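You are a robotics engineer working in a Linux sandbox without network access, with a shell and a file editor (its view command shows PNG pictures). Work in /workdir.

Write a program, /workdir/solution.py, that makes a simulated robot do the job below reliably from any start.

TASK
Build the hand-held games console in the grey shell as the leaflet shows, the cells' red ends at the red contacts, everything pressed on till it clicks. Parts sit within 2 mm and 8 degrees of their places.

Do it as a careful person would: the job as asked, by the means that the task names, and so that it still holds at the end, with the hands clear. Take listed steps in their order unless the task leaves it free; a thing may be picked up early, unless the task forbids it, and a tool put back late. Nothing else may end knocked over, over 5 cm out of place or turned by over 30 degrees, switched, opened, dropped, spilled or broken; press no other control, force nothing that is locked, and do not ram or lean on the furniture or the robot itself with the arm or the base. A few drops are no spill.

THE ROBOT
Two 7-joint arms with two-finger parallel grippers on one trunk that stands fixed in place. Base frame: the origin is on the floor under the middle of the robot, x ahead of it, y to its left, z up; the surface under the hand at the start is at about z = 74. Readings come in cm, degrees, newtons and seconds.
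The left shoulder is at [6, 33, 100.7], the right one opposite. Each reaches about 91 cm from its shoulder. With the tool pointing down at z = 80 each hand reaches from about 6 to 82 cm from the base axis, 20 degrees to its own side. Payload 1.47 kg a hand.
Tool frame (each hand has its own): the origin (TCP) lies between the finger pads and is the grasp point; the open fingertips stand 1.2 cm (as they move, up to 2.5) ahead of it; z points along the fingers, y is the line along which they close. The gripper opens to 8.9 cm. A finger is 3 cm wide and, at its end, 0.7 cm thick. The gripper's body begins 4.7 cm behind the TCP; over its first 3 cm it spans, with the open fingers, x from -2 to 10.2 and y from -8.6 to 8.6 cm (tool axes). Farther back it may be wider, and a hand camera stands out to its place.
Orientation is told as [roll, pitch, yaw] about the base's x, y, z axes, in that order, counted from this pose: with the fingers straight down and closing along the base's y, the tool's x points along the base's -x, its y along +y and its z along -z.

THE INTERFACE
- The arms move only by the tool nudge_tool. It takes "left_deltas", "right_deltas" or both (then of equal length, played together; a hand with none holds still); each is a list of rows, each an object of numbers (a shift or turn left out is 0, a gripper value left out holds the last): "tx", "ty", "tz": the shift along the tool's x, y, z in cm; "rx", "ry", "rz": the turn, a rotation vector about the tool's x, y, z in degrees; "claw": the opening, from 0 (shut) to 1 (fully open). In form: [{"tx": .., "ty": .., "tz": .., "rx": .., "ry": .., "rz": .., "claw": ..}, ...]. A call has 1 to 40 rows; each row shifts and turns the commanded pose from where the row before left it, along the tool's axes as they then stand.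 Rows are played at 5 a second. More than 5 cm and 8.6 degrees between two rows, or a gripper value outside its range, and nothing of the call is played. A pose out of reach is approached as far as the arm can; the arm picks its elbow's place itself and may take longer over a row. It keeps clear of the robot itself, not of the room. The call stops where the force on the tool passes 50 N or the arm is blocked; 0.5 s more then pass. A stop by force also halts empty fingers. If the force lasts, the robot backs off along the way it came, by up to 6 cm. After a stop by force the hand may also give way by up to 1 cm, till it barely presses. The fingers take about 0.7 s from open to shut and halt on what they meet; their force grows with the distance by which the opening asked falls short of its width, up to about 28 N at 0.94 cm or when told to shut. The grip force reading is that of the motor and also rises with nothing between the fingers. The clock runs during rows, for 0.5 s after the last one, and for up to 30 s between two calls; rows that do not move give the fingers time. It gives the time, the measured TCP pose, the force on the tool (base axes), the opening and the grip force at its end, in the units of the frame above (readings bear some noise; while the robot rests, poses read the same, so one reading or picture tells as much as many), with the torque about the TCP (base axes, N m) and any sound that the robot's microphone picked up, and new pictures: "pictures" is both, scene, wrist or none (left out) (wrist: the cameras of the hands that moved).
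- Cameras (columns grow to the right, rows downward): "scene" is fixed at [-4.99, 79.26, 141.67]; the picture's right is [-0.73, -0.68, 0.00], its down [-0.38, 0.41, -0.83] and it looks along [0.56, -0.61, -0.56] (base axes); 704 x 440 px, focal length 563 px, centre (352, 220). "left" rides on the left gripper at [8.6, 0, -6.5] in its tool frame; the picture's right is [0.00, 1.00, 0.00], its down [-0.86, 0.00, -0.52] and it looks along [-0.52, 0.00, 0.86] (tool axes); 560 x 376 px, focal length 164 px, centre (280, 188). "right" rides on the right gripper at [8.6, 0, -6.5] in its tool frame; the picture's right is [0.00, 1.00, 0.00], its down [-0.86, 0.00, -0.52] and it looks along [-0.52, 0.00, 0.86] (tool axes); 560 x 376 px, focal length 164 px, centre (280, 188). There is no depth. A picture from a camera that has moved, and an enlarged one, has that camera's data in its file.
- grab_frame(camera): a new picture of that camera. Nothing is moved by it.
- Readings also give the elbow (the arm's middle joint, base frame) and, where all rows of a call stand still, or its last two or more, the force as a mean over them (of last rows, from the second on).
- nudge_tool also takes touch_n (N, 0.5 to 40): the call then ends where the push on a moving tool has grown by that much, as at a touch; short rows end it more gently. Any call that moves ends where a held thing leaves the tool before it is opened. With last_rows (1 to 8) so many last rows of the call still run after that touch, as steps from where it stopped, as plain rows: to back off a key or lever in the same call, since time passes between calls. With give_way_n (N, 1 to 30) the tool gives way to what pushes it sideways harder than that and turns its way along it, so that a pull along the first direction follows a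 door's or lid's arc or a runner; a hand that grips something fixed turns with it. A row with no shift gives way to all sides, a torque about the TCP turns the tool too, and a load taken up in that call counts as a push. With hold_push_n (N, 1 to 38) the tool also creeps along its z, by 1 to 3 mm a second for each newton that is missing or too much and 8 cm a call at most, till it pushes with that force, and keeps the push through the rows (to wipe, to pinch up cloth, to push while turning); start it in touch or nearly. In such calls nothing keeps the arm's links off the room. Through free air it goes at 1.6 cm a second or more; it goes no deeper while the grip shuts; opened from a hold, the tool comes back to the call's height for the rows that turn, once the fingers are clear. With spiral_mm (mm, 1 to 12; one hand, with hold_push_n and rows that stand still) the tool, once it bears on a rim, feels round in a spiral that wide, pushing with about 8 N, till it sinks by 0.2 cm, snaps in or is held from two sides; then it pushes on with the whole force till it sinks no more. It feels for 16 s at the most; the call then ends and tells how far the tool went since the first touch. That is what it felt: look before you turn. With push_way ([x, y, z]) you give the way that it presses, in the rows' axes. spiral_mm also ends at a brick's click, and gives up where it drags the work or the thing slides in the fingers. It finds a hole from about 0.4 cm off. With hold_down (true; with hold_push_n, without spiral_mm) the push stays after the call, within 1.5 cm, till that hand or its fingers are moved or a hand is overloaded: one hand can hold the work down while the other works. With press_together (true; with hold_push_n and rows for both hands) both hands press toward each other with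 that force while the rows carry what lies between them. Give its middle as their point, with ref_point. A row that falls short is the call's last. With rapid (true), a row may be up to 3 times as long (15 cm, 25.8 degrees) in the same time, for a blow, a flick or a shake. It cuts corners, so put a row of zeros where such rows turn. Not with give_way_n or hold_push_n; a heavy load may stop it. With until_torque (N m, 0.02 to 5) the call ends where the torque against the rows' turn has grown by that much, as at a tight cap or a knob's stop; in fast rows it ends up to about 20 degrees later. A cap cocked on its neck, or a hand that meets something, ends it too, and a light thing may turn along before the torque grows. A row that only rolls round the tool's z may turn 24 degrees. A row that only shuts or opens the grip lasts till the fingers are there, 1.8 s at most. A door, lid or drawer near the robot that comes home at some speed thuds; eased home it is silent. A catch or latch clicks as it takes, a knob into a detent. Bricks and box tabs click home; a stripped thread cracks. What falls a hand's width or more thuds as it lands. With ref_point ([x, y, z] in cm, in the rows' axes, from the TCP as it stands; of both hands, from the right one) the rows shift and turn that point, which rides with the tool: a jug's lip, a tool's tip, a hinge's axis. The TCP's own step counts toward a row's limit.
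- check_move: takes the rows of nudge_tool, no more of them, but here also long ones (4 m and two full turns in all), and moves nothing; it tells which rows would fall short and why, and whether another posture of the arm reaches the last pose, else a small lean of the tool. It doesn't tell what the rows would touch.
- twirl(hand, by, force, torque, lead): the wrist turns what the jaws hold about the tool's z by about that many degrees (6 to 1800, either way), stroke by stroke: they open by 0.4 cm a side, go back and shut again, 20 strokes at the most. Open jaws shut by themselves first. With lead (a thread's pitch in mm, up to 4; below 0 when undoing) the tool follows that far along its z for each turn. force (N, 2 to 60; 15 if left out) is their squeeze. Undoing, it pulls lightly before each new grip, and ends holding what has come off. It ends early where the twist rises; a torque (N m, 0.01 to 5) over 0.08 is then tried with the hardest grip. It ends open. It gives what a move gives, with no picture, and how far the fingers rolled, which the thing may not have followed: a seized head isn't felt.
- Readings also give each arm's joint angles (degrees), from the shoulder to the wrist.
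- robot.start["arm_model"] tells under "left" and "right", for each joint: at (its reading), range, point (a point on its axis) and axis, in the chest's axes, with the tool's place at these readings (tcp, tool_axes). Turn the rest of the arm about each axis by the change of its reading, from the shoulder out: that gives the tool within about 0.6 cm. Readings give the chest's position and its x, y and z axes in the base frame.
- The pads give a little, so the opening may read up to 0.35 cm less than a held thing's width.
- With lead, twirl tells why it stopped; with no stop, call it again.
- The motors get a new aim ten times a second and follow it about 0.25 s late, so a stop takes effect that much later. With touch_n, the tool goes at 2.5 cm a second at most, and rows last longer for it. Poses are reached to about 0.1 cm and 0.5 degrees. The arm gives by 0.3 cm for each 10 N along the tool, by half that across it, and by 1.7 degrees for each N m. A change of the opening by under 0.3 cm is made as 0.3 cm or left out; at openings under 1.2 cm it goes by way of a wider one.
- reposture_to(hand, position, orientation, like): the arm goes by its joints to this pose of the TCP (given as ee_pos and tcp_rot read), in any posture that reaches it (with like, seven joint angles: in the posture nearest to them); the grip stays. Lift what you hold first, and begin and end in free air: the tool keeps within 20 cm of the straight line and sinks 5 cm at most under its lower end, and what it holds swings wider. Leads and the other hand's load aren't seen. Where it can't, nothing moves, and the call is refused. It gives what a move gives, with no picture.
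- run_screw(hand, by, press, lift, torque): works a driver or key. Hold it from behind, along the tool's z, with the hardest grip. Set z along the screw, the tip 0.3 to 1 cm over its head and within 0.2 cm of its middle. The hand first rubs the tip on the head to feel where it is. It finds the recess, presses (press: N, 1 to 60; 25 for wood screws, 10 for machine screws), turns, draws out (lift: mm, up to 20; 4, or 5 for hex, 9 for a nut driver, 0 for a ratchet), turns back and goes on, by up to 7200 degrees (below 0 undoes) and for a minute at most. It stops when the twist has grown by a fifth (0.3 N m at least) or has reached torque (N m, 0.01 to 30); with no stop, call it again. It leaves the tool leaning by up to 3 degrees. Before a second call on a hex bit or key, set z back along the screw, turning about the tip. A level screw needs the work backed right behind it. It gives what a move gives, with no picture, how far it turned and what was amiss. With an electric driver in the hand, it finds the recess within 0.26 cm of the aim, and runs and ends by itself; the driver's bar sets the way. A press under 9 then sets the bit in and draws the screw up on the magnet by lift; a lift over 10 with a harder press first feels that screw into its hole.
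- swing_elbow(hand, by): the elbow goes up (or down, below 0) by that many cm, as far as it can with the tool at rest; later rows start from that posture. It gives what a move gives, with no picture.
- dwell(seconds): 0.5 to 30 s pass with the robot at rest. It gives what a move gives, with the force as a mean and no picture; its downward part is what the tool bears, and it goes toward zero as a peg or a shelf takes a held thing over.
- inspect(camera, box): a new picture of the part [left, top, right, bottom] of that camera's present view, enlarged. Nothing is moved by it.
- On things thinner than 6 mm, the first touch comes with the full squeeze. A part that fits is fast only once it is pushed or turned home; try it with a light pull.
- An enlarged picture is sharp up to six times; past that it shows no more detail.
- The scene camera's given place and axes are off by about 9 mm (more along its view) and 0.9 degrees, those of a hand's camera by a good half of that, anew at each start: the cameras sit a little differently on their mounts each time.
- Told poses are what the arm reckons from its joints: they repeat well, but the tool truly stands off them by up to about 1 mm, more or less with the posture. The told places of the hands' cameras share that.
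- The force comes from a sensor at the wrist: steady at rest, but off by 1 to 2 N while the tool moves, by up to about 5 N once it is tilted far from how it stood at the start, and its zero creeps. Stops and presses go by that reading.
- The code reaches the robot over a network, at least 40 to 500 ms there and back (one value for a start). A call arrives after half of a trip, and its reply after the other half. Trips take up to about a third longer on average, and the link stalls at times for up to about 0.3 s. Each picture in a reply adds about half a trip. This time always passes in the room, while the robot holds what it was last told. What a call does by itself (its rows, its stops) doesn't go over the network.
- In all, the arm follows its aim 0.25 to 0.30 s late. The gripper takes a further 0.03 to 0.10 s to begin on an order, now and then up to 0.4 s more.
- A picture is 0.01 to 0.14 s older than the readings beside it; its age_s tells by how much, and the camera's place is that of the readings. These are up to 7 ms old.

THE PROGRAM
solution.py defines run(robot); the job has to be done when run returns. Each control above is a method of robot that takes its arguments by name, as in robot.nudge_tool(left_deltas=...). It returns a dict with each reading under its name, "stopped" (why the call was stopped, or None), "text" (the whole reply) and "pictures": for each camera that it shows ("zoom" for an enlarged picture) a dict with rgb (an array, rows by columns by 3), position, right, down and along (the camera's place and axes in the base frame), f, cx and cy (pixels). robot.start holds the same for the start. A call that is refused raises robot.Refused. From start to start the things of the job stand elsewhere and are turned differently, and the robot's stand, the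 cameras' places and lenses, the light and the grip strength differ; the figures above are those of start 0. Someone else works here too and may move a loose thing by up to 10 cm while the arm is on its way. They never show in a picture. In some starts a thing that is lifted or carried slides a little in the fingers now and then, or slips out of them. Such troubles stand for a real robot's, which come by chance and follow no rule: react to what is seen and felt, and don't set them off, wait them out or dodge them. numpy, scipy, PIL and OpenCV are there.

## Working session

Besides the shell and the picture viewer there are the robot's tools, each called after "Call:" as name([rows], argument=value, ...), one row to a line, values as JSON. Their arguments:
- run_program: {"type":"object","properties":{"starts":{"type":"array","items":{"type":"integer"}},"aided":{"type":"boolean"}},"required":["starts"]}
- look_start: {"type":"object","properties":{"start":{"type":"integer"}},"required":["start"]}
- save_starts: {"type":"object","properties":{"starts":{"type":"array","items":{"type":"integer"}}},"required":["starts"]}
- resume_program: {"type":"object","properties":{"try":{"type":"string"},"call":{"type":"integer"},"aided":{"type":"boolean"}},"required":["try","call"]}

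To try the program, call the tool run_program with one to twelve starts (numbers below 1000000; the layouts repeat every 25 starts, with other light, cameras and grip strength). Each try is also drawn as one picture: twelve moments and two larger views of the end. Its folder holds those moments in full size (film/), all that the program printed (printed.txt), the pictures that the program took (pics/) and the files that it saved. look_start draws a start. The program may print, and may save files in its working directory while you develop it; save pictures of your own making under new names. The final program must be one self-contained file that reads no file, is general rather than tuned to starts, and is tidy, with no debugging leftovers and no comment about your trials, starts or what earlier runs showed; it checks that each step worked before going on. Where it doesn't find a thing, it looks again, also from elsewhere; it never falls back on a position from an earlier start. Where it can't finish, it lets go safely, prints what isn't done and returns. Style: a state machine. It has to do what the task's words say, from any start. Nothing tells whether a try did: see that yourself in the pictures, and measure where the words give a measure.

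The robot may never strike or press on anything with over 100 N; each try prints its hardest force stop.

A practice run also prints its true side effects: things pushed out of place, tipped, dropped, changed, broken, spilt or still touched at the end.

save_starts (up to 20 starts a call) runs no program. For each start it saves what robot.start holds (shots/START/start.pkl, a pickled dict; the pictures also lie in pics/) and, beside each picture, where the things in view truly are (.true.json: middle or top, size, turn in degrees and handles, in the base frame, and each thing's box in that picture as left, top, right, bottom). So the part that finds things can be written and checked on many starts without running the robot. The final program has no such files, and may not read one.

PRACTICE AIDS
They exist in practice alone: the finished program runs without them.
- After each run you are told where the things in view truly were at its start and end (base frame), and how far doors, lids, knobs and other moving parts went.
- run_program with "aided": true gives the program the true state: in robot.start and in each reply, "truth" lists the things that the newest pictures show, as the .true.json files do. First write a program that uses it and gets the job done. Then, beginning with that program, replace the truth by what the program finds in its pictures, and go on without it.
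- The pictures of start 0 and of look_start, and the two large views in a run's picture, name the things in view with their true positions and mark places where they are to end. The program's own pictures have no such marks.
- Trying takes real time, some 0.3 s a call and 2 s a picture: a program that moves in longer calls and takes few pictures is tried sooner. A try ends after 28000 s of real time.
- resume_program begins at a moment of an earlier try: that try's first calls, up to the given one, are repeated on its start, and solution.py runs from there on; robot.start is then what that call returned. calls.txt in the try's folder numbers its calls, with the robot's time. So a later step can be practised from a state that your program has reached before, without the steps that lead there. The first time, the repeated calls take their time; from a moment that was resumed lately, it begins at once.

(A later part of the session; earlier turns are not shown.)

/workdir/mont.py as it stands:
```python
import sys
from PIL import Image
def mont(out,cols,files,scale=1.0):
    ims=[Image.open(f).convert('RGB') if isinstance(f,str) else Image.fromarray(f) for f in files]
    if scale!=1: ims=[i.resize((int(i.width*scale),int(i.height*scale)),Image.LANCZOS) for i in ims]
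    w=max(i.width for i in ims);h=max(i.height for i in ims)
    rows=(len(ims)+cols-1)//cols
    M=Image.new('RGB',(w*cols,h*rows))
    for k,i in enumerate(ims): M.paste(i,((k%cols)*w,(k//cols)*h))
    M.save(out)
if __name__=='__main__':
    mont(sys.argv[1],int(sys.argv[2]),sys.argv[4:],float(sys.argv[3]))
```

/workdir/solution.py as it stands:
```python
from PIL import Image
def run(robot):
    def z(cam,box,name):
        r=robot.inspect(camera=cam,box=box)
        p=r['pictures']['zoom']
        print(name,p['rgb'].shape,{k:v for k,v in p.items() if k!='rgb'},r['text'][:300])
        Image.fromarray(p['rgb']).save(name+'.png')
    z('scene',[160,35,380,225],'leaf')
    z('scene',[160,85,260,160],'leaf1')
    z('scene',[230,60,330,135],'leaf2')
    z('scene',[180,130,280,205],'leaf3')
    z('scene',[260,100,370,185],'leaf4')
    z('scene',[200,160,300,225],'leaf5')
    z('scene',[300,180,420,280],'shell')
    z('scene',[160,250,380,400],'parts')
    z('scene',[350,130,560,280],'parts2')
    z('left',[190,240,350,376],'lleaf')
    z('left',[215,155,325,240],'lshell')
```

View /workdir/v/a.png

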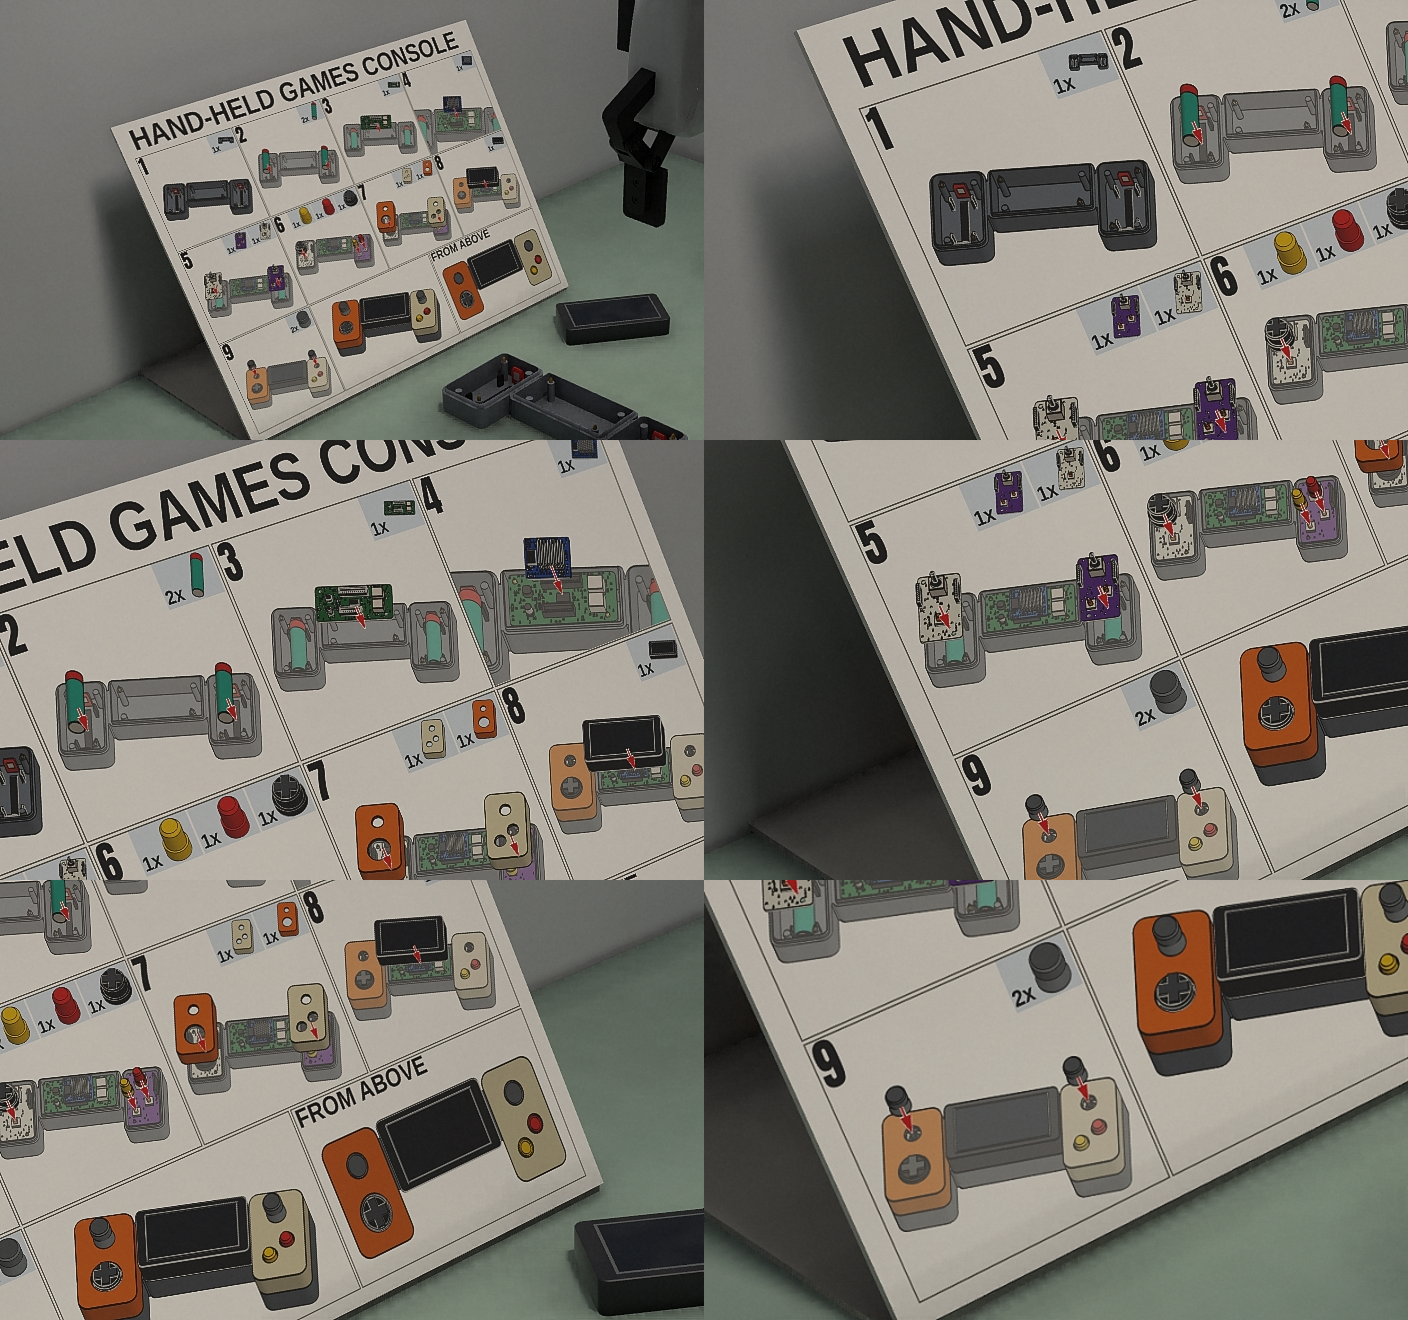

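View /workdir/v/b.png

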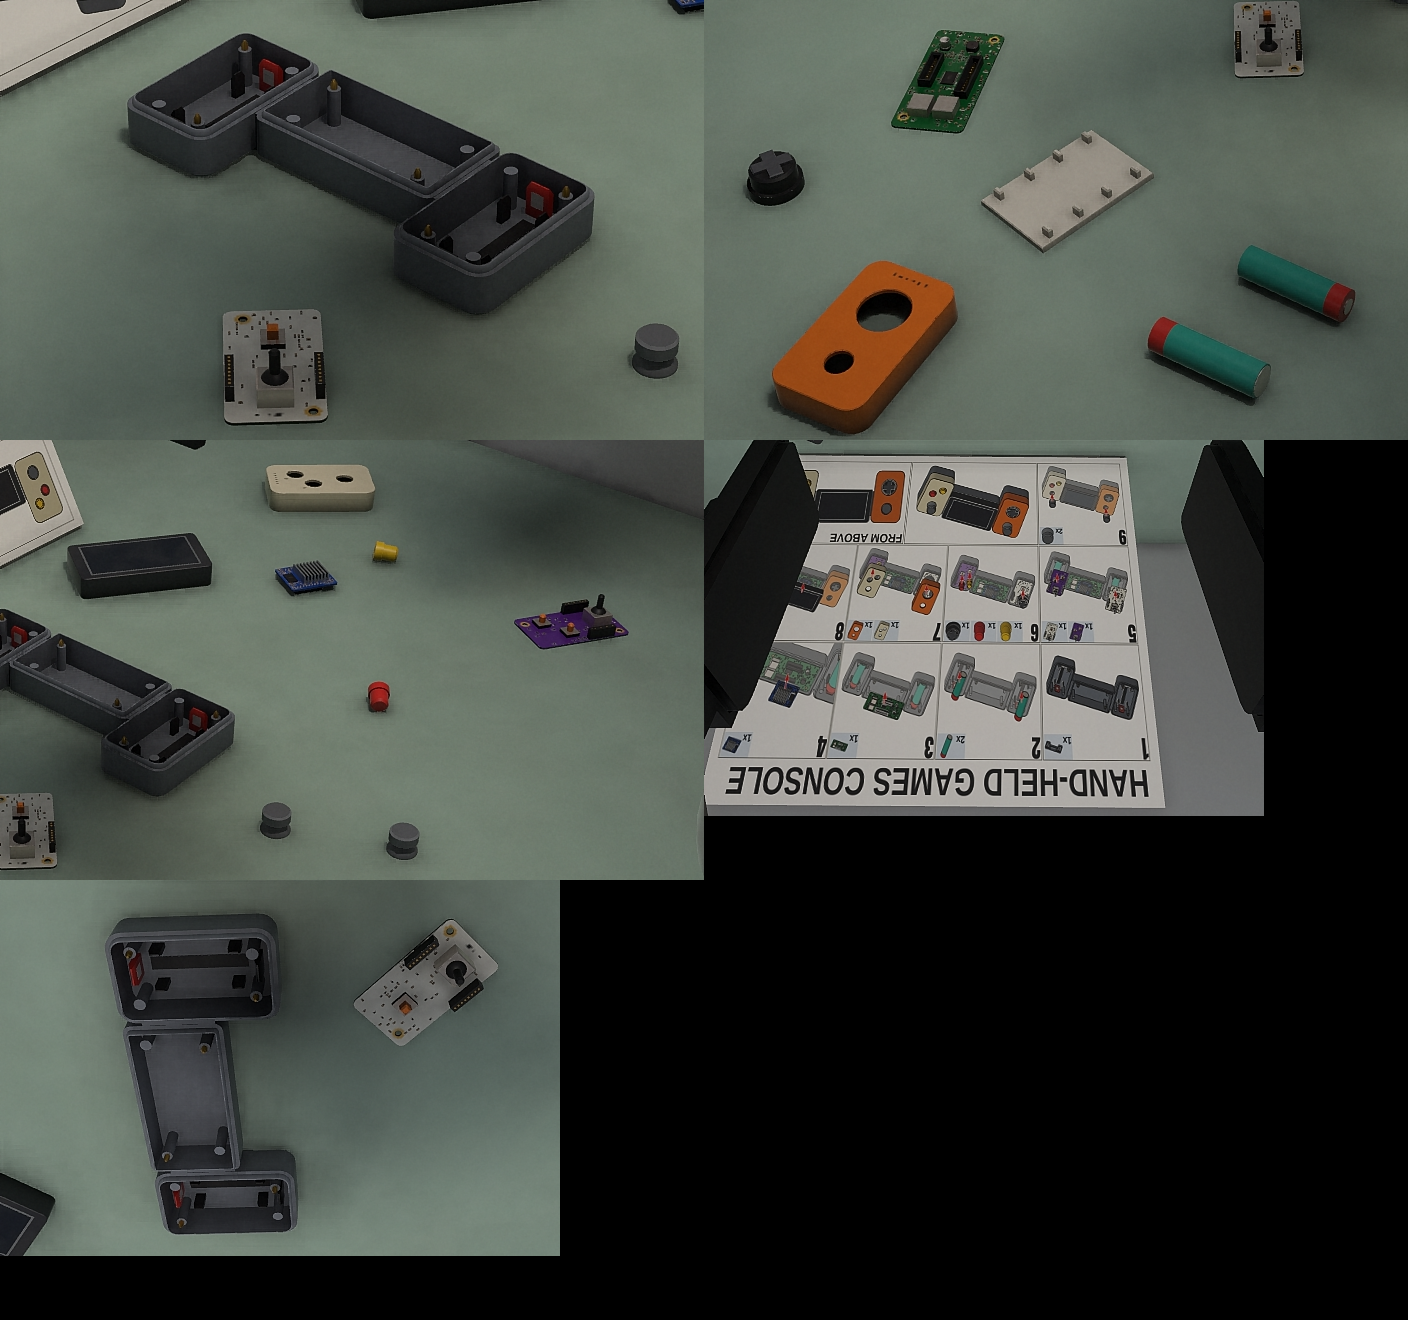

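```bash
cd /workdir; cat > lay.py <<'E'
import json,sys,glob,pickle
import numpy as np
def truth(s):
    T={}
    for c in ['scene','left','right']:
        for t in json.load(open(f'shots/{s}/pics/000_{c}.true.json'))['things']:
            T[(t['name'],tuple(t['centre']))]=t
    return list(T.values())
if __name__=='__main__':
  for s in range(12):
    d=pickle.load(open(f'shots/{s}/start.pkl','rb'))
    print('---',s,d['left_ee_pos'],d['right_ee_pos'],d['pictures']['scene']['position'],d['pictures']['scene']['f'],d['pictures']['left']['f'],d['pictures']['right']['f'],d['chest position'],d['arm_model']['left']['point'][0])
    print('; '.join(f"{t['name'].split()[0][:3]+' '+t['name'].split()[-1]} {t['centre'][0]:.0f},{t['centre'][1]:.0f},{t['centre'][2]} y{t['yaw']:.0f}"+(f" T{t['tilt']}" if t['tilt'] else '') for t in sorted(truth(s),key=lambda t:t['name'])))
E
python3 lay.py; python3 mont.py v/a.png 3 0.9 shots/{0,1,2,3,4,5,6,7,8,9,10,11}/pics/000_scene.png; python3 - <<'E'
import importlib
for m in ['numpy','scipy','cv2','PIL','matplotlib','sklearn','skimage','torch','numba','mujoco']:
    try: print(m,importlib.import_module(m).__version__)
    except Exception as e: print(m,'no')
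E
```

```text
--- 0 [44.53, 12.65, 106.11] [43.81, -27.18, 102.06] [ -4.99  79.26 141.67] 563.2 164.0 164.0 [-0.01, 0.02, 100.69] [6.0, 33.0, 0.0]
bla pad 67,48,74.9 y-106; bla cover 72,-12,75.0 y-125; blu module 61,-20,74.7 y-119; cre rest 54,37,74.5 y-90; cre cover 69,-34,75.0 y134; gre board 67,36,74.4 y126; gre shell 62,6,75.4 y-177; gre cap 36,3,74.8 y-1; gre cap 43,7,74.8 y-162; ora cover 52,52,75.0 y19; pur board 42,-29,75.3 y150; red button 46,-10,74.7 y127 T97; tea cell 38,40,74.9 y-76; tea cell 39,34,74.9 y102; whi board 55,19,75.3 y46; yel button 58,-28,74.7 y-147 T97
--- 1 [48.05, 9.43, 103.92] [40.57, -22.3, 103.86] [ 22.35  70.87 158.  ] 500.2 164.0 164.0 [0.01, 0.0, 100.7] [6.0, 33.0, 0.0]
bla pad 57,8,74.9 y-165; bla cover 51,-27,75.0 y128; blu module 61,-30,74.7 y-40; cre rest 55,24,74.5 y-108; cre cover 65,-19,75.0 y38; gre board 84,43,74.4 y137; gre shell 65,5,75.4 y-91; gre cap 43,29,74.8 y36; gre cap 71,-32,74.8 y-29; ora cover 62,53,75.0 y-20; pur board 54,-4,75.3 y-93; red button 47,-2,74.7 y-151 T97; tea cell 56,26,75.3 y-108; tea cell 49,38,74.9 y-76; whi board 63,36,75.3 y132; yel button 51,10,74.7 y-101 T97
--- 2 [45.19, 9.83, 104.33] [38.95, -24.98, 105.46] [  7.79  69.51 145.79] 580.5 164.0 164.0 [-0.0, -0.02, 100.7] [6.0, 33.0, 0.0]
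bla pad 75,34,74.9 y141; bla cover 65,-10,75.0 y105; blu module 81,-25,74.7 y148; cre rest 57,32,74.5 y-88; cre cover 66,-24,75.0 y48; gre board 68,23,74.4 y-43; gre shell 69,7,75.4 y162; gre cap 49,33,74.8 y166; gre cap 56,-13,74.8 y-104; ora cover 83,34,75.0 y179; pur board 52,-1,75.3 y-6; red button 47,-8,74.7 y172 T97; tea cell 66,41,74.9 y-179; tea cell 57,29,75.3 y-88; whi board 48,18,75.3 y-135; yel button 45,-20,74.7 y-92 T97
--- 3 [43.36, 16.01, 106.84] [44.0, -14.46, 106.72] [ 34.5   96.93 139.83] 465.7 164.0 164.0 [-0.01, 0.0, 100.69] [6.0, 33.0, 0.0]
bla pad 75,44,74.9 y-49; bla cover 57,-3,75.0 y-108; blu module 74,-27,74.7 y175; cre rest 59,42,74.5 y-90; cre cover 56,-16,75.0 y-174; gre board 68,54,74.4 y-85; gre shell 65,12,75.4 y-1; gre cap 85,42,74.8 y-147; gre cap 78,-16,74.8 y140; ora cover 48,24,75.0 y-162; pur board 45,4,75.3 y-20; red button 49,-15,74.7 y-4 T97; tea cell 56,57,74.9 y-109; tea cell 42,35,74.9 y-170; whi board 75,26,75.3 y-159; yel button 80,-1,74.7 y34 T97
--- 4 [37.6, 11.03, 107.43] [45.73, -25.28, 101.57] [  8.26  84.56 116.83] 577.5 164.0 164.0 [0.01, 0.01, 100.69] [6.0, 33.0, 0.0]
bla pad 58,29,74.9 y-7; bla cover 78,2,75.0 y-91; blu module 51,-4,74.7 y-12; cre cover 72,-12,75.0 y-60; gre board 53,22,74.4 y11; gre shell 67,13,75.4 y-90; gre cap 60,12,74.8 y179; gre cap 62,-26,74.8 y2; ora cover 81,46,75.0 y-42; pur board 58,-19,75.3 y171; red button 66,-3,74.7 y-178 T97; tea cell 51,48,74.9 y70; tea cell 47,31,74.9 y176; whi board 78,24,75.3 y2; yel button 72,-22,74.7 y172 T97
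--- 5 [44.04, 14.19, 101.62] [41.18, -21.16, 104.07] [ 22.59  72.31 159.44] 518.9 164.0 164.0 [-0.0, 0.01, 100.71] [6.0, 33.0, 0.0]
bla pad 49,29,74.9 y-58; bla cover 70,0,75.0 y-78; blu module 42,1,74.7 y-121; cre rest 54,37,74.5 y-90; cre cover 47,-10,75.0 y163; gre board 64,30,74.4 y-75; gre shell 56,15,75.4 y172; gre cap 68,40,74.8 y15; gre cap 60,-34,74.8 y-130; ora cover 70,50,75.0 y18; pur board 51,-26,75.3 y171; red button 66,-8,74.7 y-25 T97; tea cell 39,38,74.9 y78; tea cell 37,28,74.9 y-77; whi board 59,-1,75.3 y-155; yel button 70,-9,74.7 y-156 T97
--- 6 [41.04, 21.42, 108.16] [54.21, -20.68, 98.93] [ 16.99  72.29 146.13] 457.0 164.0 164.0 [-0.0, 0.0, 100.71] [6.0, 33.0, 0.0]
bla pad 72,33,74.9 y-65; bla cover 67,-32,75.0 y115; blu module 78,4,74.7 y28; cre rest 59,42,74.5 y-90; cre cover 83,-14,75.0 y105; gre board 77,18,74.4 y102; gre shell 66,14,75.4 y-86; gre cap 78,34,74.8 y-58; gre cap 60,-22,74.8 y59; ora cover 82,44,75.0 y-53; pur board 61,-7,75.3 y-67; red button 47,2,74.7 y-23 T97; tea cell 42,48,74.9 y-142; tea cell 51,28,74.9 y-102; whi board 50,20,75.3 y-14; yel button 56,-0,74.7 y-167 T97
--- 7 [44.22, 13.62, 103.91] [41.98, -19.4, 104.58] [ 31.17  83.6  147.54] 487.6 164.0 164.0 [-0.0, 0.0, 100.7] [6.0, 33.0, 0.0]
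bla pad 76,47,74.9 y-166; bla cover 73,-4,75.0 y-95; blu module 51,-22,74.7 y-21; cre rest 54,42,74.5 y-90; cre cover 68,-18,75.0 y27; gre board 73,20,74.4 y-65; gre shell 50,5,75.4 y149; gre cap 54,34,74.8 y164; gre cap 61,-10,74.8 y-163; ora cover 64,38,75.0 y-25; pur board 84,-19,75.3 y143; red button 47,-16,74.7 y146 T97; tea cell 34,38,74.9 y104; tea cell 50,23,74.9 y35; whi board 62,23,75.3 y13; yel button 66,4,74.7 y137 T97
--- 8 [46.11, 19.63, 99.89] [42.46, -18.49, 100.77] [ 12.33  75.31 135.84] 599.2 164.0 164.0 [-0.01, 0.01, 100.69] [6.0, 33.0, 0.0]
bla pad 40,26,74.9 y-94; bla cover 47,-28,75.0 y-141; blu module 67,-10,74.7 y160; cre rest 58,40,74.5 y-90; cre cover 64,-27,75.0 y135; gre board 67,26,74.4 y-51; gre shell 61,7,75.4 y-89; gre cap 73,-5,74.8 y-7; gre cap 81,-17,74.8 y-68; ora cover 84,40,75.0 y-48; pur board 45,-11,75.3 y-138; red button 47,9,74.7 y-146 T97; tea cell 58,42,75.3 y-90; tea cell 54,27,74.9 y146; whi board 74,7,75.3 y-15; yel button 53,16,74.7 y-127 T97
--- 9 [33.63, 61.95, 103.98] [37.06, -12.65, 108.34] [ 33.58  88.74 154.53] 569.9 164.0 164.0 [0.0, 0.02, 100.7] [6.0, 33.0, 0.0]
bla pad 73,52,74.9 y-87; bla cover 73,-7,75.0 y-61; blu module 46,-8,74.7 y-71; cre rest 59,42,74.5 y-90; cre cover 78,11,75.0 y11; gre board 57,12,74.4 y-79; gre shell 68,13,75.4 y-89; gre cap 61,28,74.8 y140; gre cap 78,21,74.8 y-137; ora cover 90,42,75.0 y-68; pur board 47,24,75.3 y-109; red button 65,-10,74.7 y-91 T97; tea cell 45,38,74.9 y17; tea cell 68,42,74.9 y173; whi board 73,33,75.3 y80; yel button 58,-13,74.7 y64 T97
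--- 10 [42.31, 18.79, 102.51] [44.74, -11.97, 104.16] [ 35.28  83.03 165.87] 480.1 164.0 164.0 [-0.0, -0.01, 100.67] [6.0, 33.0, 0.0]
bla pad 39,30,74.9 y106; bla cover 76,19,75.0 y-99; blu module 48,-21,74.7 y42; cre rest 58,41,74.5 y-127; cre cover 81,-24,75.0 y19; gre board 78,32,74.4 y-75; gre shell 60,15,75.4 y-124; gre cap 76,10,74.8 y46; gre cap 61,-6,74.8 y161; ora cover 79,56,75.0 y-93; pur board 43,1,75.3 y34; red button 62,-10,74.7 y-24 T97; tea cell 58,57,74.9 y70; tea cell 57,39,75.3 y-127; whi board 68,46,75.3 y11; yel button 69,-9,74.7 y-161 T97
--- 11 [41.01, 21.51, 108.35] [37.4, -11.32, 106.48] [  4.46  65.5  146.69] 604.4 164.0 164.0 [0.0, 0.0, 100.7] [6.0, 33.0, 0.0]
bla pad 73,57,74.9 y15; bla cover 66,-24,75.0 y-48; blu module 53,-2,74.7 y16; cre rest 54,42,74.5 y-90; cre cover 52,-22,75.0 y-66; gre board 70,41,74.4 y-122; gre shell 58,15,75.4 y-130; gre cap 41,10,74.8 y81; gre cap 58,-13,74.8 y-126; ora cover 86,46,75.0 y-119; pur board 66,-7,75.3 y-180; tea cell 57,54,74.9 y97; tea cell 40,30,74.9 y39; whi board 57,32,75.3 y-95; yel button 71,8,74.7 y167 T97
numpy 2.3.5
scipy 1.16.1
cv2 4.12.0
PIL 12.3.0
matplotlib no
sklearn no
skimage no
torch no
numba no
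mujoco 3.10.0
```

View /workdir/v/a.png

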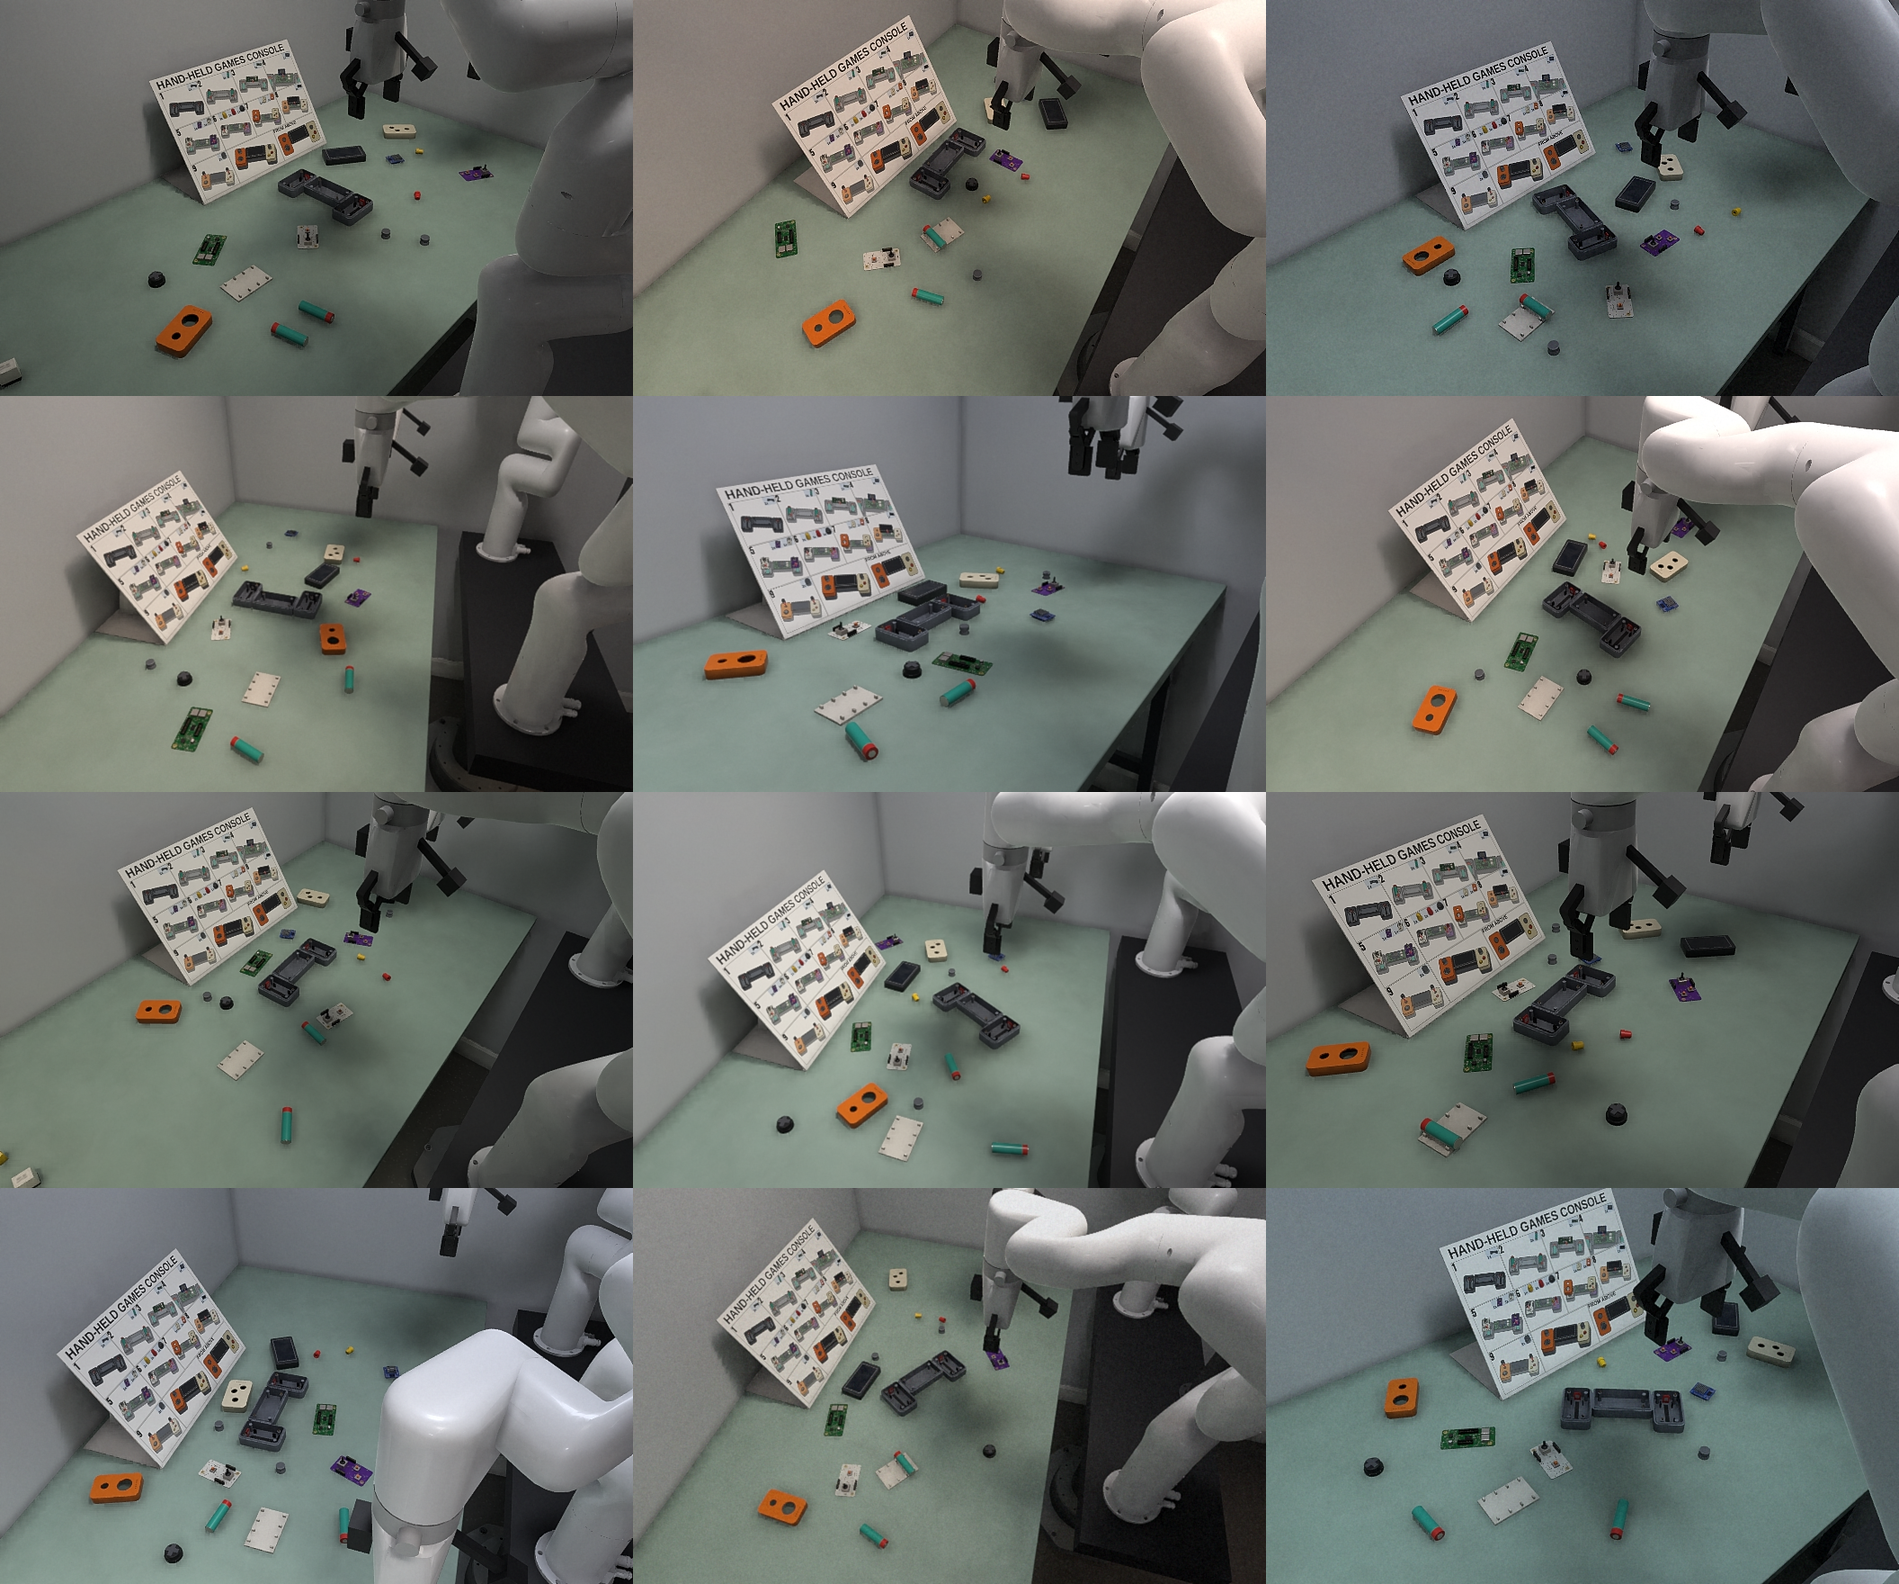

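```bash
cd /workdir; mkdir -p dev
cat > dev/xlib.py <<'E'
import numpy as np, pickle, time, math
from scipy.spatial.transform import Rotation as Rot
R0=np.diag([-1.,1,-1])
def rpy2R(r): return Rot.from_euler('xyz',r,degrees=True).as_matrix()@R0
def R2rpy(R): return Rot.from_matrix(R@R0).as_euler('xyz',degrees=True)
class X:
    def __init__(s,robot):
        s.r=robot; s.last=robot.start; s.shots=[]
    def pose(s,h): return np.array(s.last[h+'_ee_pos']),rpy2R(s.last[h+'_tcp_rot'])
    def rows(s,h,p,R,step=4.0,ang=8.0,frm=None):
        p0,Ra=frm or s.pose(h)
        rv=Rot.from_matrix(Ra.T@R).as_rotvec()
        n=int(max(1,np.ceil(np.linalg.norm(p-p0)/step),np.ceil(np.degrees(np.linalg.norm(rv))/ang)))
        out=[];Rc=Ra
        for i in range(n):
            t=Rc.T@(p-p0)/n; d=np.degrees(rv)/n
            out.append(dict(tx=t[0],ty=t[1],tz=t[2],rx=d[0],ry=d[1],rz=d[2]))
            Rc=Rc@Rot.from_rotvec(rv/n).as_matrix()
        return [{k:float(v) for k,v in o.items()} for o in out]
    def nudge(s,h,rows,**k):
        t=time.time()
        s.last=s.r.nudge_tool(**{h+'_deltas':rows},**k)
        L=s.last
        print('t%.1f'%L['time'],h,L[h+'_ee_pos'],L[h+'_tcp_rot'],'F',L[h+'_wrist_force'],'gap',L[h+'_finger_gap'],L[h+'_grasp_force'],'J',L[h+'_joint angles'],'stop',L['stopped'],{k:v for k,v in L.items() if 'sound' in k},'rt%.1f'%(time.time()-t))
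        return L
    def go(s,h,p,rpy,claw=None,step=4.0,**k):
        R=rpy2R(rpy) if np.ndim(rpy)==1 else rpy
        rows=s.rows(h,np.array(p,float),R,step)
        if claw is not None: rows[0]['claw']=claw
        while rows:
            s.nudge(h,rows[:40],**k); rows=rows[40:]
        return s.last
    def claw(s,h,c): return s.nudge(h,[{'claw':c}])
    def shot(s,h,tag,at=None,half=None,box=None):
        t=time.time()
        if at is not None:
            p,R=s.pose(h); c=p+R@[8.6,0,-6.5]
            a=R@[-.515,0,.857];rr=R@[0,1,0];d=R@[-.857,0,-.515]
            v=np.array(at)-c; z=v@a; u=280+164*(v@rr)/z; w=188+164*(v@d)/z
            hh=max(164*half/z,31.4); hw=hh*560/376
            u=np.clip(u,hw,560-hw);w=np.clip(w,hh,376-hh)
            box=[float(u-hw),float(w-hh),float(u+hw),float(w+hh)]
        r=s.r.inspect(camera=h,box=box) if box is not None else s.r.grab_frame(camera=h)
        P=dict(list(r['pictures'].values())[0]); P['tag']=tag; P['hand']=h; P['box']=box
        if h!='scene':
            P['pose']=s.pose(h); P['gap']=s.last[h+'_finger_gap']; P['q']=s.last[h+'_joint angles']
        P['truth']=r.get('truth')
        s.shots.append(P); print('shot',len(s.shots)-1,tag,P['f'],'rt%.1f'%(time.time()-t))
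        return P
    def save(s): pickle.dump(s.shots,open('shots.pkl','wb'))
E
cat > dev/e1.py <<'E'
def run(robot):
    x=X(robot)
    try:
        print([k for k in robot.start])
        x.go('right',[35,-40,100],[0,0,0])
        print(x.last['text'])
        S=np.array([62.2,6.1,76.5])
        x.go('left',[58,6,95],[0,0,0]); x.shot('left','full'); x.shot('left','shell',S,13)
        x.go('left',[58,6,95],[0,0,0])
        for yaw in [0,-60,-120,60]:
            x.go('left',[60,8,90],[0,0,yaw]); x.shot('left','shell%d'%yaw,S,12)
        x.go('left',[55,10,90],[0,0,0])
        x.shot('left','full')
        for c in [0.6,0.3,0.0]:
            x.claw('left',c); x.shot('left','fing%.1f'%c,box=[160,160,400,320])
        print(robot.check_move(left_deltas=[{'tx':-30},{'rz':200}]))
        for i in range(3): x.nudge('left',[{'tz':0.0}])
        for i in range(3): x.nudge('left',[{'ty':0.02}])
        x.shot('scene','sc')
    finally: x.save()
E
cat dev/xlib.py dev/e1.py > solution.py
```

```text
(no output)
```

Call:
run_program(starts=[0], aided=true)

```text
start 0: the program ran to its end; ended at 25 s after 29 calls; force stops 0; side effects: none; picture: runs/004_start0/film.png
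truly, at the start (base frame, cm): grey console shell middle [62.2, 6.1, 75.4], turned -177.0 degrees; green main board middle [67.1, 35.7, 74.4], turned 126.0 degrees; white key board middle [55.3, 18.8, 75.3], turned 46.0 degrees; purple key board middle [41.7, -28.9, 75.3], turned 150.0 degrees; teal lithium cell middle [38.4, 40.5, 74.9], turned -76.0 degrees; teal lithium cell middle [38.6, 33.7, 74.9], turned 102.0 degrees; blue computer module middle [61.0, -20.4, 74.7], turned -119.0 degrees; black direction pad middle [66.6, 48.5, 74.9], turned -106.0 degrees; red button middle [46.5, -9.5, 74.7], turned 127.0 degrees; yellow button middle [58.5, -28.2, 74.7], turned -147.0 degrees; orange grip cover middle [51.8, 52.1, 75.0], turned 19.0 degrees; cream grip cover middle [69.3, -33.7, 75.0], turned 134.0 degrees; black screen cover middle [71.8, -12.1, 75.0], turned -125.0 degrees; grey thumb cap middle [36.0, 3.3, 74.8], turned -1.0 degrees; grey thumb cap middle [43.2, 7.2, 74.8], turned -162.0 degrees; cream cell rest middle [53.8, 37.0, 74.5], turned -90.0 degrees
truly, at the end (base frame, cm): grey console shell middle [62.2, 6.1, 75.4], turned -177.0 degrees; green main board middle [67.1, 35.7, 74.4], turned 126.0 degrees; white key board middle [55.3, 18.8, 75.3], turned 46.0 degrees; purple key board middle [41.7, -28.9, 75.3], turned 150.0 degrees; teal lithium cell middle [38.4, 40.5, 74.9], turned -76.0 degrees; teal lithium cell middle [38.6, 33.7, 74.9], turned 102.0 degrees; blue computer module middle [61.0, -20.4, 74.7], turned -119.0 degrees; black direction pad middle [66.6, 48.5, 74.9], turned -106.0 degrees; red button middle [46.5, -9.5, 74.7], turned 127.0 degrees; yellow button middle [58.5, -28.2, 74.7], turned -147.0 degrees; orange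 grip cover middle [51.8, 52.1, 75.0], turned 19.0 degrees; cream grip cover middle [69.3, -33.7, 75.0], turned 134.0 degrees; black screen cover middle [71.8, -12.1, 75.0], turned -125.0 degrees; grey thumb cap middle [36.0, 3.3, 74.8], turned -1.0 degrees; grey thumb cap middle [43.2, 7.2, 74.8], turned -162.0 degrees; cream cell rest middle [53.8, 37.0, 74.5], turned -90.0 degrees
z': [74.0, 75.8]}, {'name': 'teal lithium cell', 'centre': [38.6, 33.7, 74.9], 'size': [1.8, 6.5, 1.8], 'yaw': 102.0, 'tilt': 0, 'foot_top_z': [74.0, 75.8]}, {'name': 'blue computer module', 'centre': [61.0, -20.4, 74.7], 'size': [4.0, 3.6, 1.3], 'yaw': -119.0, 'tilt': 0, 'foot_top_z': [74.0, 75.3]}, {'name': 'black direction pad', 'centre': [66.6, 48.5, 74.9], 'size': [3.2, 3.2, 1.9], 'yaw': -106.0, 'tilt': 0, 'foot_top_z': [74.0, 75.9]}, {'name': 'red button', 'centre': [46.5, -9.5, 74.7], 'size': [1.6, 1.6, 1.9], 'yaw': 127.0, 'tilt': 97, 'foot_top_z': [73.8, 75.6]}, {'name': 'yellow button', 'centre': [58.5, -28.2, 74.7], 'size': [1.6, 1.6, 1.9], 'yaw': -147.0, 'tilt': 97, 'foot_top_z': [73.8, 75.6]}, {'name': 'orange grip cover', 'centre': [51.8, 52.1, 75.0], 'size': [5.6, 9.2, 1.9], 'yaw': 19.0, 'tilt': 0, 'foot_top_z': [74.0, 75.9]}, {'name': 'cream grip cover', 'centre': [69.3, -33.7, 75.0], 'size': [5.6, 9.2, 1.9], 'yaw': 134.0, 'tilt': 0, 'foot_top_z': [74.0, 75.9]}, {'name': 'black screen cover', 'centre': [71.8, -12.1, 75.0], 'size': [11.0, 5.8, 1.9], 'yaw': -125.0, 'tilt': 0, 'foot_top_z': [74.0, 75.9]}, {'name': 'grey thumb cap', 'centre': [36.0, 3.3, 74.8], 'size': [2.0, 2.0, 1.6], 'yaw': -1.0, 'tilt': 0, 'foot_top_z': [74.0, 75.6]}, {'name': 'grey thumb cap', 'centre': [43.2, 7.2, 74.8], 'size': [2.0, 2.0, 1.6], 'yaw': -162.0, 'tilt': 0, 'foot_top_z': [74.0, 75.6]}, {'name':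 'cream cell rest', 'centre': [53.8, 37.0, 74.5], 'size': [8.4, 5.6, 1.0], 'yaw': -90.0, 'tilt': 0, 'foot_top_z': [74.0, 75.0]}], 'pictures': {}}
t21.1 left [55.09, 10.0, 89.92] [-0.2, -0.1, -0.2] F [0.5, 0.0, 0.1] gap 0.0 22.3 J [-31.0, 91.8, 111.6, 99.9, -88.0, 111.4, -111.3] stop None {} rt0.8
t21.9 left [55.09, 10.0, 89.92] [-0.2, -0.1, -0.2] F [0.2, 0.1, 0.0] gap 0.0 23.1 J [-31.0, 91.8, 111.6, 99.9, -88.0, 111.4, -111.3] stop None {} rt0.9
t22.7 left [55.09, 10.0, 89.92] [-0.2, -0.1, -0.2] F [0.4, 0.0, -0.1] gap 0.0 23.0 J [-31.0, 91.8, 111.6, 99.9, -88.0, 111.4, -111.3] stop None {} rt0.8
t23.5 left [55.09, 10.0, 89.92] [-0.2, -0.1, -0.2] F [0.4, 0.1, 0.1] gap 0.0 22.4 J [-31.0, 91.8, 111.6, 99.9, -88.0, 111.4, -111.3] stop None {} rt1.0
t24.3 left [55.0, 10.12, 89.92] [-0.2, -0.1, -0.2] F [0.3, 0.2, -0.3] gap 0.0 22.7 J [-31.3, 91.8, 111.6, 100.2, -87.9, 111.4, -111.3] stop None {} rt1.1
t25.2 left [55.01, 10.11, 89.91] [-0.2, -0.1, -0.2] F [0.4, 0.3, -0.1] gap 0.0 22.9 J [-31.3, 91.8, 111.6, 100.2, -87.9, 111.4, -111.3] stop None {} rt1.6
shot 10 sc 563.2 rt1.0
```

```bash
cd /workdir; R=$(ls -d runs/* | tail -1); cat $R/printed.txt | cut -c1-1200
```

```text
['stopped', 'text', 'time', 'left_ee_pos', 'left_tcp_rot', 'left_wrist_force', 'left_torque', 'left_finger_gap', 'left_grasp_force', 'left_joint angles', 'left_elbow', 'right_ee_pos', 'right_tcp_rot', 'right_wrist_force', 'right_torque', 'right_finger_gap', 'right_grasp_force', 'right_joint angles', 'right_elbow', 'chest position', 'chest axes', 'truth', 'pictures', 'arm_model']
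t1.4 right [37.7, -35.83, 100.43] [-0.2, 0.1, 0.1] F [-0.2, 0.1, 0.0] gap 8.89 0.0 J [31.1, -36.5, -29.0, 138.8, -17.5, 74.9, -168.3] stop stopped in row 4 (right hand): the arm was blocked; the commanded pose is now the measured one {} rt1.8
time: 1.4
left_ee_pos: [44.53, 12.62, 106.07]
left_tcp_rot: [0.0, 0.1, 0.0]
left_wrist_force: [-0.1, -0.6, -0.3]
left_torque: [0.09, -0.01, 0.01]
left_finger_gap: 8.89
left_grasp_force: 0.1
left_joint angles: [41.1, -8.6, -12.1, 110.7, -1.8, 77.9, -150.5]
left_elbow: [7.2, 33.4, 130.39]
right_ee_pos: [37.7, -35.83, 100.43]
right_tcp_rot: [-0.2, 0.1, 0.1]
right_wrist_force: [-0.2, 0.1, 0.0]
right_torque: [-0.02, -0.03, 0.0]
right_finger_gap: 8.89
right_grasp_force: 0.0
right_joint angles: [31.1, -36.5, -29.0, 138.8, -17.5, 74.9, -168.3]
right_elbow: [-4.37, -42.3, 126.99]
right joints allow a turn about the tool's z of: [360.0, -70.0]
the right forearm leant on something, up to 31 N
chest position: [0.01, 0.07, 100.69]
chest axes: [[1.0, 0.0, -0.0003], [0.0, 1.0, -0.0006], [0.0003, 0.0006, 1.0]]
stops so far: 1
stopped in row 4 (right hand): the arm was blocked; the commanded pose is now the measured one
t3.9 left [57.9, 5.98, 95.02] [0.0, 0.1, 0.0] F [0.0, -0.3, -0.1] gap 8.89 0.0 J [37.0, 23.6, -11.7, 89.1, 5.1, 67.9, -155.6] stop None {} rt2.5
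shot 0 full 164.0 rt0.9
shot 1 shell 406.3 rt0.6
t4.9 left [57.96, 5.93, 95.12] [0.0, 0.1, 0.0] F [0.3, -0.3, 0.1] gap 8.89 0.2 J [37.0, 23.7, -11.7, 88.8, 5.1, 68.2, -155.6] stop None {} rt1.6
t6.0 left [60.1, 8.07, 89.9] [0.0, -0.2, 0.0] F [0.0, 0.2, -0.8] gap 8.89 0.1 J [33.9, 27.9, -11.3, 91.2, 5.9, 61.3, -158.8] stop None {} rt1.6
shot 2 shell0 353.3 rt1.2
t8.4 left [60.17, 8.26, 90.24] [-0.1, -0.8, -58.2] F [-0.3, -0.7, -0.2] gap 8.89 0.0 J [-23.5, 89.0, 110.2, 85.9, -90.4, 109.5, -175.7] stop None {} rt3.4
shot 3 shell-60 363.7 rt0.9
t9.3 left [59.97, 8.02, 90.03] [0.2, 0.0, -58.2] F [0.0, -0.2, 0.2] gap 8.89 0.0 J [-23.0, 88.6, 109.7, 85.7, -90.3, 109.8, -175.4] stop None {} rt1.1
shot 4 shell-120 360.9 rt0.9
t13.0 left [59.97, 7.96, 90.0] [0.1, 0.0, 60.4] F [0.1, 0.3, -0.4] gap 8.89 0.0 J [-22.8, 88.7, 109.7, 85.3, -90.2, 109.9, -56.9] stop None {} rt3.9
shot 5 shell60 333.8 rt1.2
t16.1 left [55.06, 10.02, 89.93] [-0.1, -0.1, -0.3] F [0.1, 0.0, -0.2] gap 8.89 0.1 J [-31.0, 91.7, 111.6, 99.9, -88.0, 111.5, -111.3] stop None {} rt4.0
shot 6 full 164.0 rt0.9
t17.5 left [55.06, 10.06, 89.92] [-0.1, -0.1, -0.2] F [-0.1, -0.1, -0.3] gap 5.28 0.0 J [-31.1, 91.8, 111.6, 100.0, -88.0, 111.5, -111.3] stop None {} rt1.8
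shot 7 fing0.6 382.8 rt0.9
t18.8 left [54.99, 10.02, 89.9] [-0.1, -0.1, -0.2] F [0.2, -0.3, -0.2] gap 2.68 0.0 J [-31.1, 91.8, 111.6, 100.1, -88.0, 111.5, -111.2] stop None {} rt1.3
shot 8 fing0.3 382.8 rt1.2
t20.1 left [55.09, 10.0, 89.92] [-0.2, -0.1, -0.2] F [0.2, -0.1, 0.1] gap 0.0 22.5 J [-31.0, 91.8, 111.6, 99.9, -88.0, 111.4, -111.3] stop None {} rt1.4
shot 9 fing0.0 382.8 rt0.8
{'stopped': None, 'text': 'left hand would fall short: row 1, 2 (row 1: the arm is stretched; short by 12.1 cm and 0.0 degrees; no clear posture reaches the last pose from here)', 'left hand would fall short': 'row 1, 2 (row 1: the arm is stretched; short by 12.1 cm and 0.0 degrees; no clear posture reaches the last pose from here)', 'truth': [{'name': 'grey console shell', 'centre': [62.2, 6.1, 75.4], 'size': [22.6, 9.2, 2.8], 'yaw': -177.0, 'tilt': 0, 'foot_top_z': [74.0, 76.8]}, {'name': 'green main board', 'centre': [67.1, 35.7, 74.4], 'size': [9.6, 4.6, 0.9], 'yaw': 126.0, 'tilt': 0, 'foot_top_z': [74.0, 74.9]}, {'name': 'white key board', 'centre': [55.3, 18.8, 75.3], 'size': [4.4, 7.8, 2.7], 'yaw': 46.0, 'tilt': 0, 'foot_top_z': [74.0, 76.7]}, {'name': 'purple key board', 'centre': [41.7, -28.9, 75.3], 'size': [4.4, 7.8, 2.7], 'yaw': 150.0, 'tilt': 0, 'foot_top_z': [74.0, 76.7]}, {'name': 'teal lithium cell', 'centre': [38.4, 40.5, 74.9], 'size': [1.8, 6.5, 1.8], 'yaw': -76.0, 'tilt': 0, 'foot_top_z': [74.0, 75.8]}, {'name': 'teal lithium cell', 'centre': [38.6, 33.7, 74.9], 'size': [1.8, 6.5, 1.8], 'yaw': 102.0, 'tilt': 0, 'foot_top_z': [74.0, 75.8]}, {'name': 'blue compute
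t21.1 left [55.09, 10.0, 89.92] [-0.2, -0.1, -0.2] F [0.5, 0.0, 0.1] gap 0.0 22.3 J [-31.0, 91.8, 111.6, 99.9, -88.0, 111.4, -111.3] stop None {} rt0.8
t21.9 left [55.09, 10.0, 89.92] [-0.2, -0.1, -0.2] F [0.2, 0.1, 0.0] gap 0.0 23.1 J [-31.0, 91.8, 111.6, 99.9, -88.0, 111.4, -111.3] stop None {} rt0.9
t22.7 left [55.09, 10.0, 89.92] [-0.2, -0.1, -0.2] F [0.4, 0.0, -0.1] gap 0.0 23.0 J [-31.0, 91.8, 111.6, 99.9, -88.0, 111.4, -111.3] stop None {} rt0.8
t23.5 left [55.09, 10.0, 89.92] [-0.2, -0.1, -0.2] F [0.4, 0.1, 0.1] gap 0.0 22.4 J [-31.0, 91.8, 111.6, 99.9, -88.0, 111.4, -111.3] stop None {} rt1.0
t24.3 left [55.0, 10.12, 89.92] [-0.2, -0.1, -0.2] F [0.3, 0.2, -0.3] gap 0.0 22.7 J [-31.3, 91.8, 111.6, 100.2, -87.9, 111.4, -111.3] stop None {} rt1.1
t25.2 left [55.01, 10.11, 89.91] [-0.2, -0.1, -0.2] F [0.4, 0.3, -0.1] gap 0.0 22.9 J [-31.3, 91.8, 111.6, 100.2, -87.9, 111.4, -111.3] stop None {} rt1.6
shot 10 sc 563.2 rt1.0
```

```bash
cd /workdir; cat > showshots.py <<'E'
import pickle,sys,glob
from mont import mont
run=sys.argv[1]; 
if not run.startswith('runs'): run=glob.glob('runs/%03d_*'%int(run))[0]
S=pickle.load(open(run+'/shots.pkl','rb'))
idx=[int(i) for i in sys.argv[4:]] or range(len(S))
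mont('v/a.png',int(sys.argv[2]),[S[i]['rgb'] for i in idx],float(sys.argv[3]))
E
python3 showshots.py 4 3 1 0 1 2 3 5 6 7 8 9; python3 mont.py v/b.png 2 1 runs/004_start0/film/0[12]* runs/004_start0/film/0[59]*
```

```text
(no output)
```

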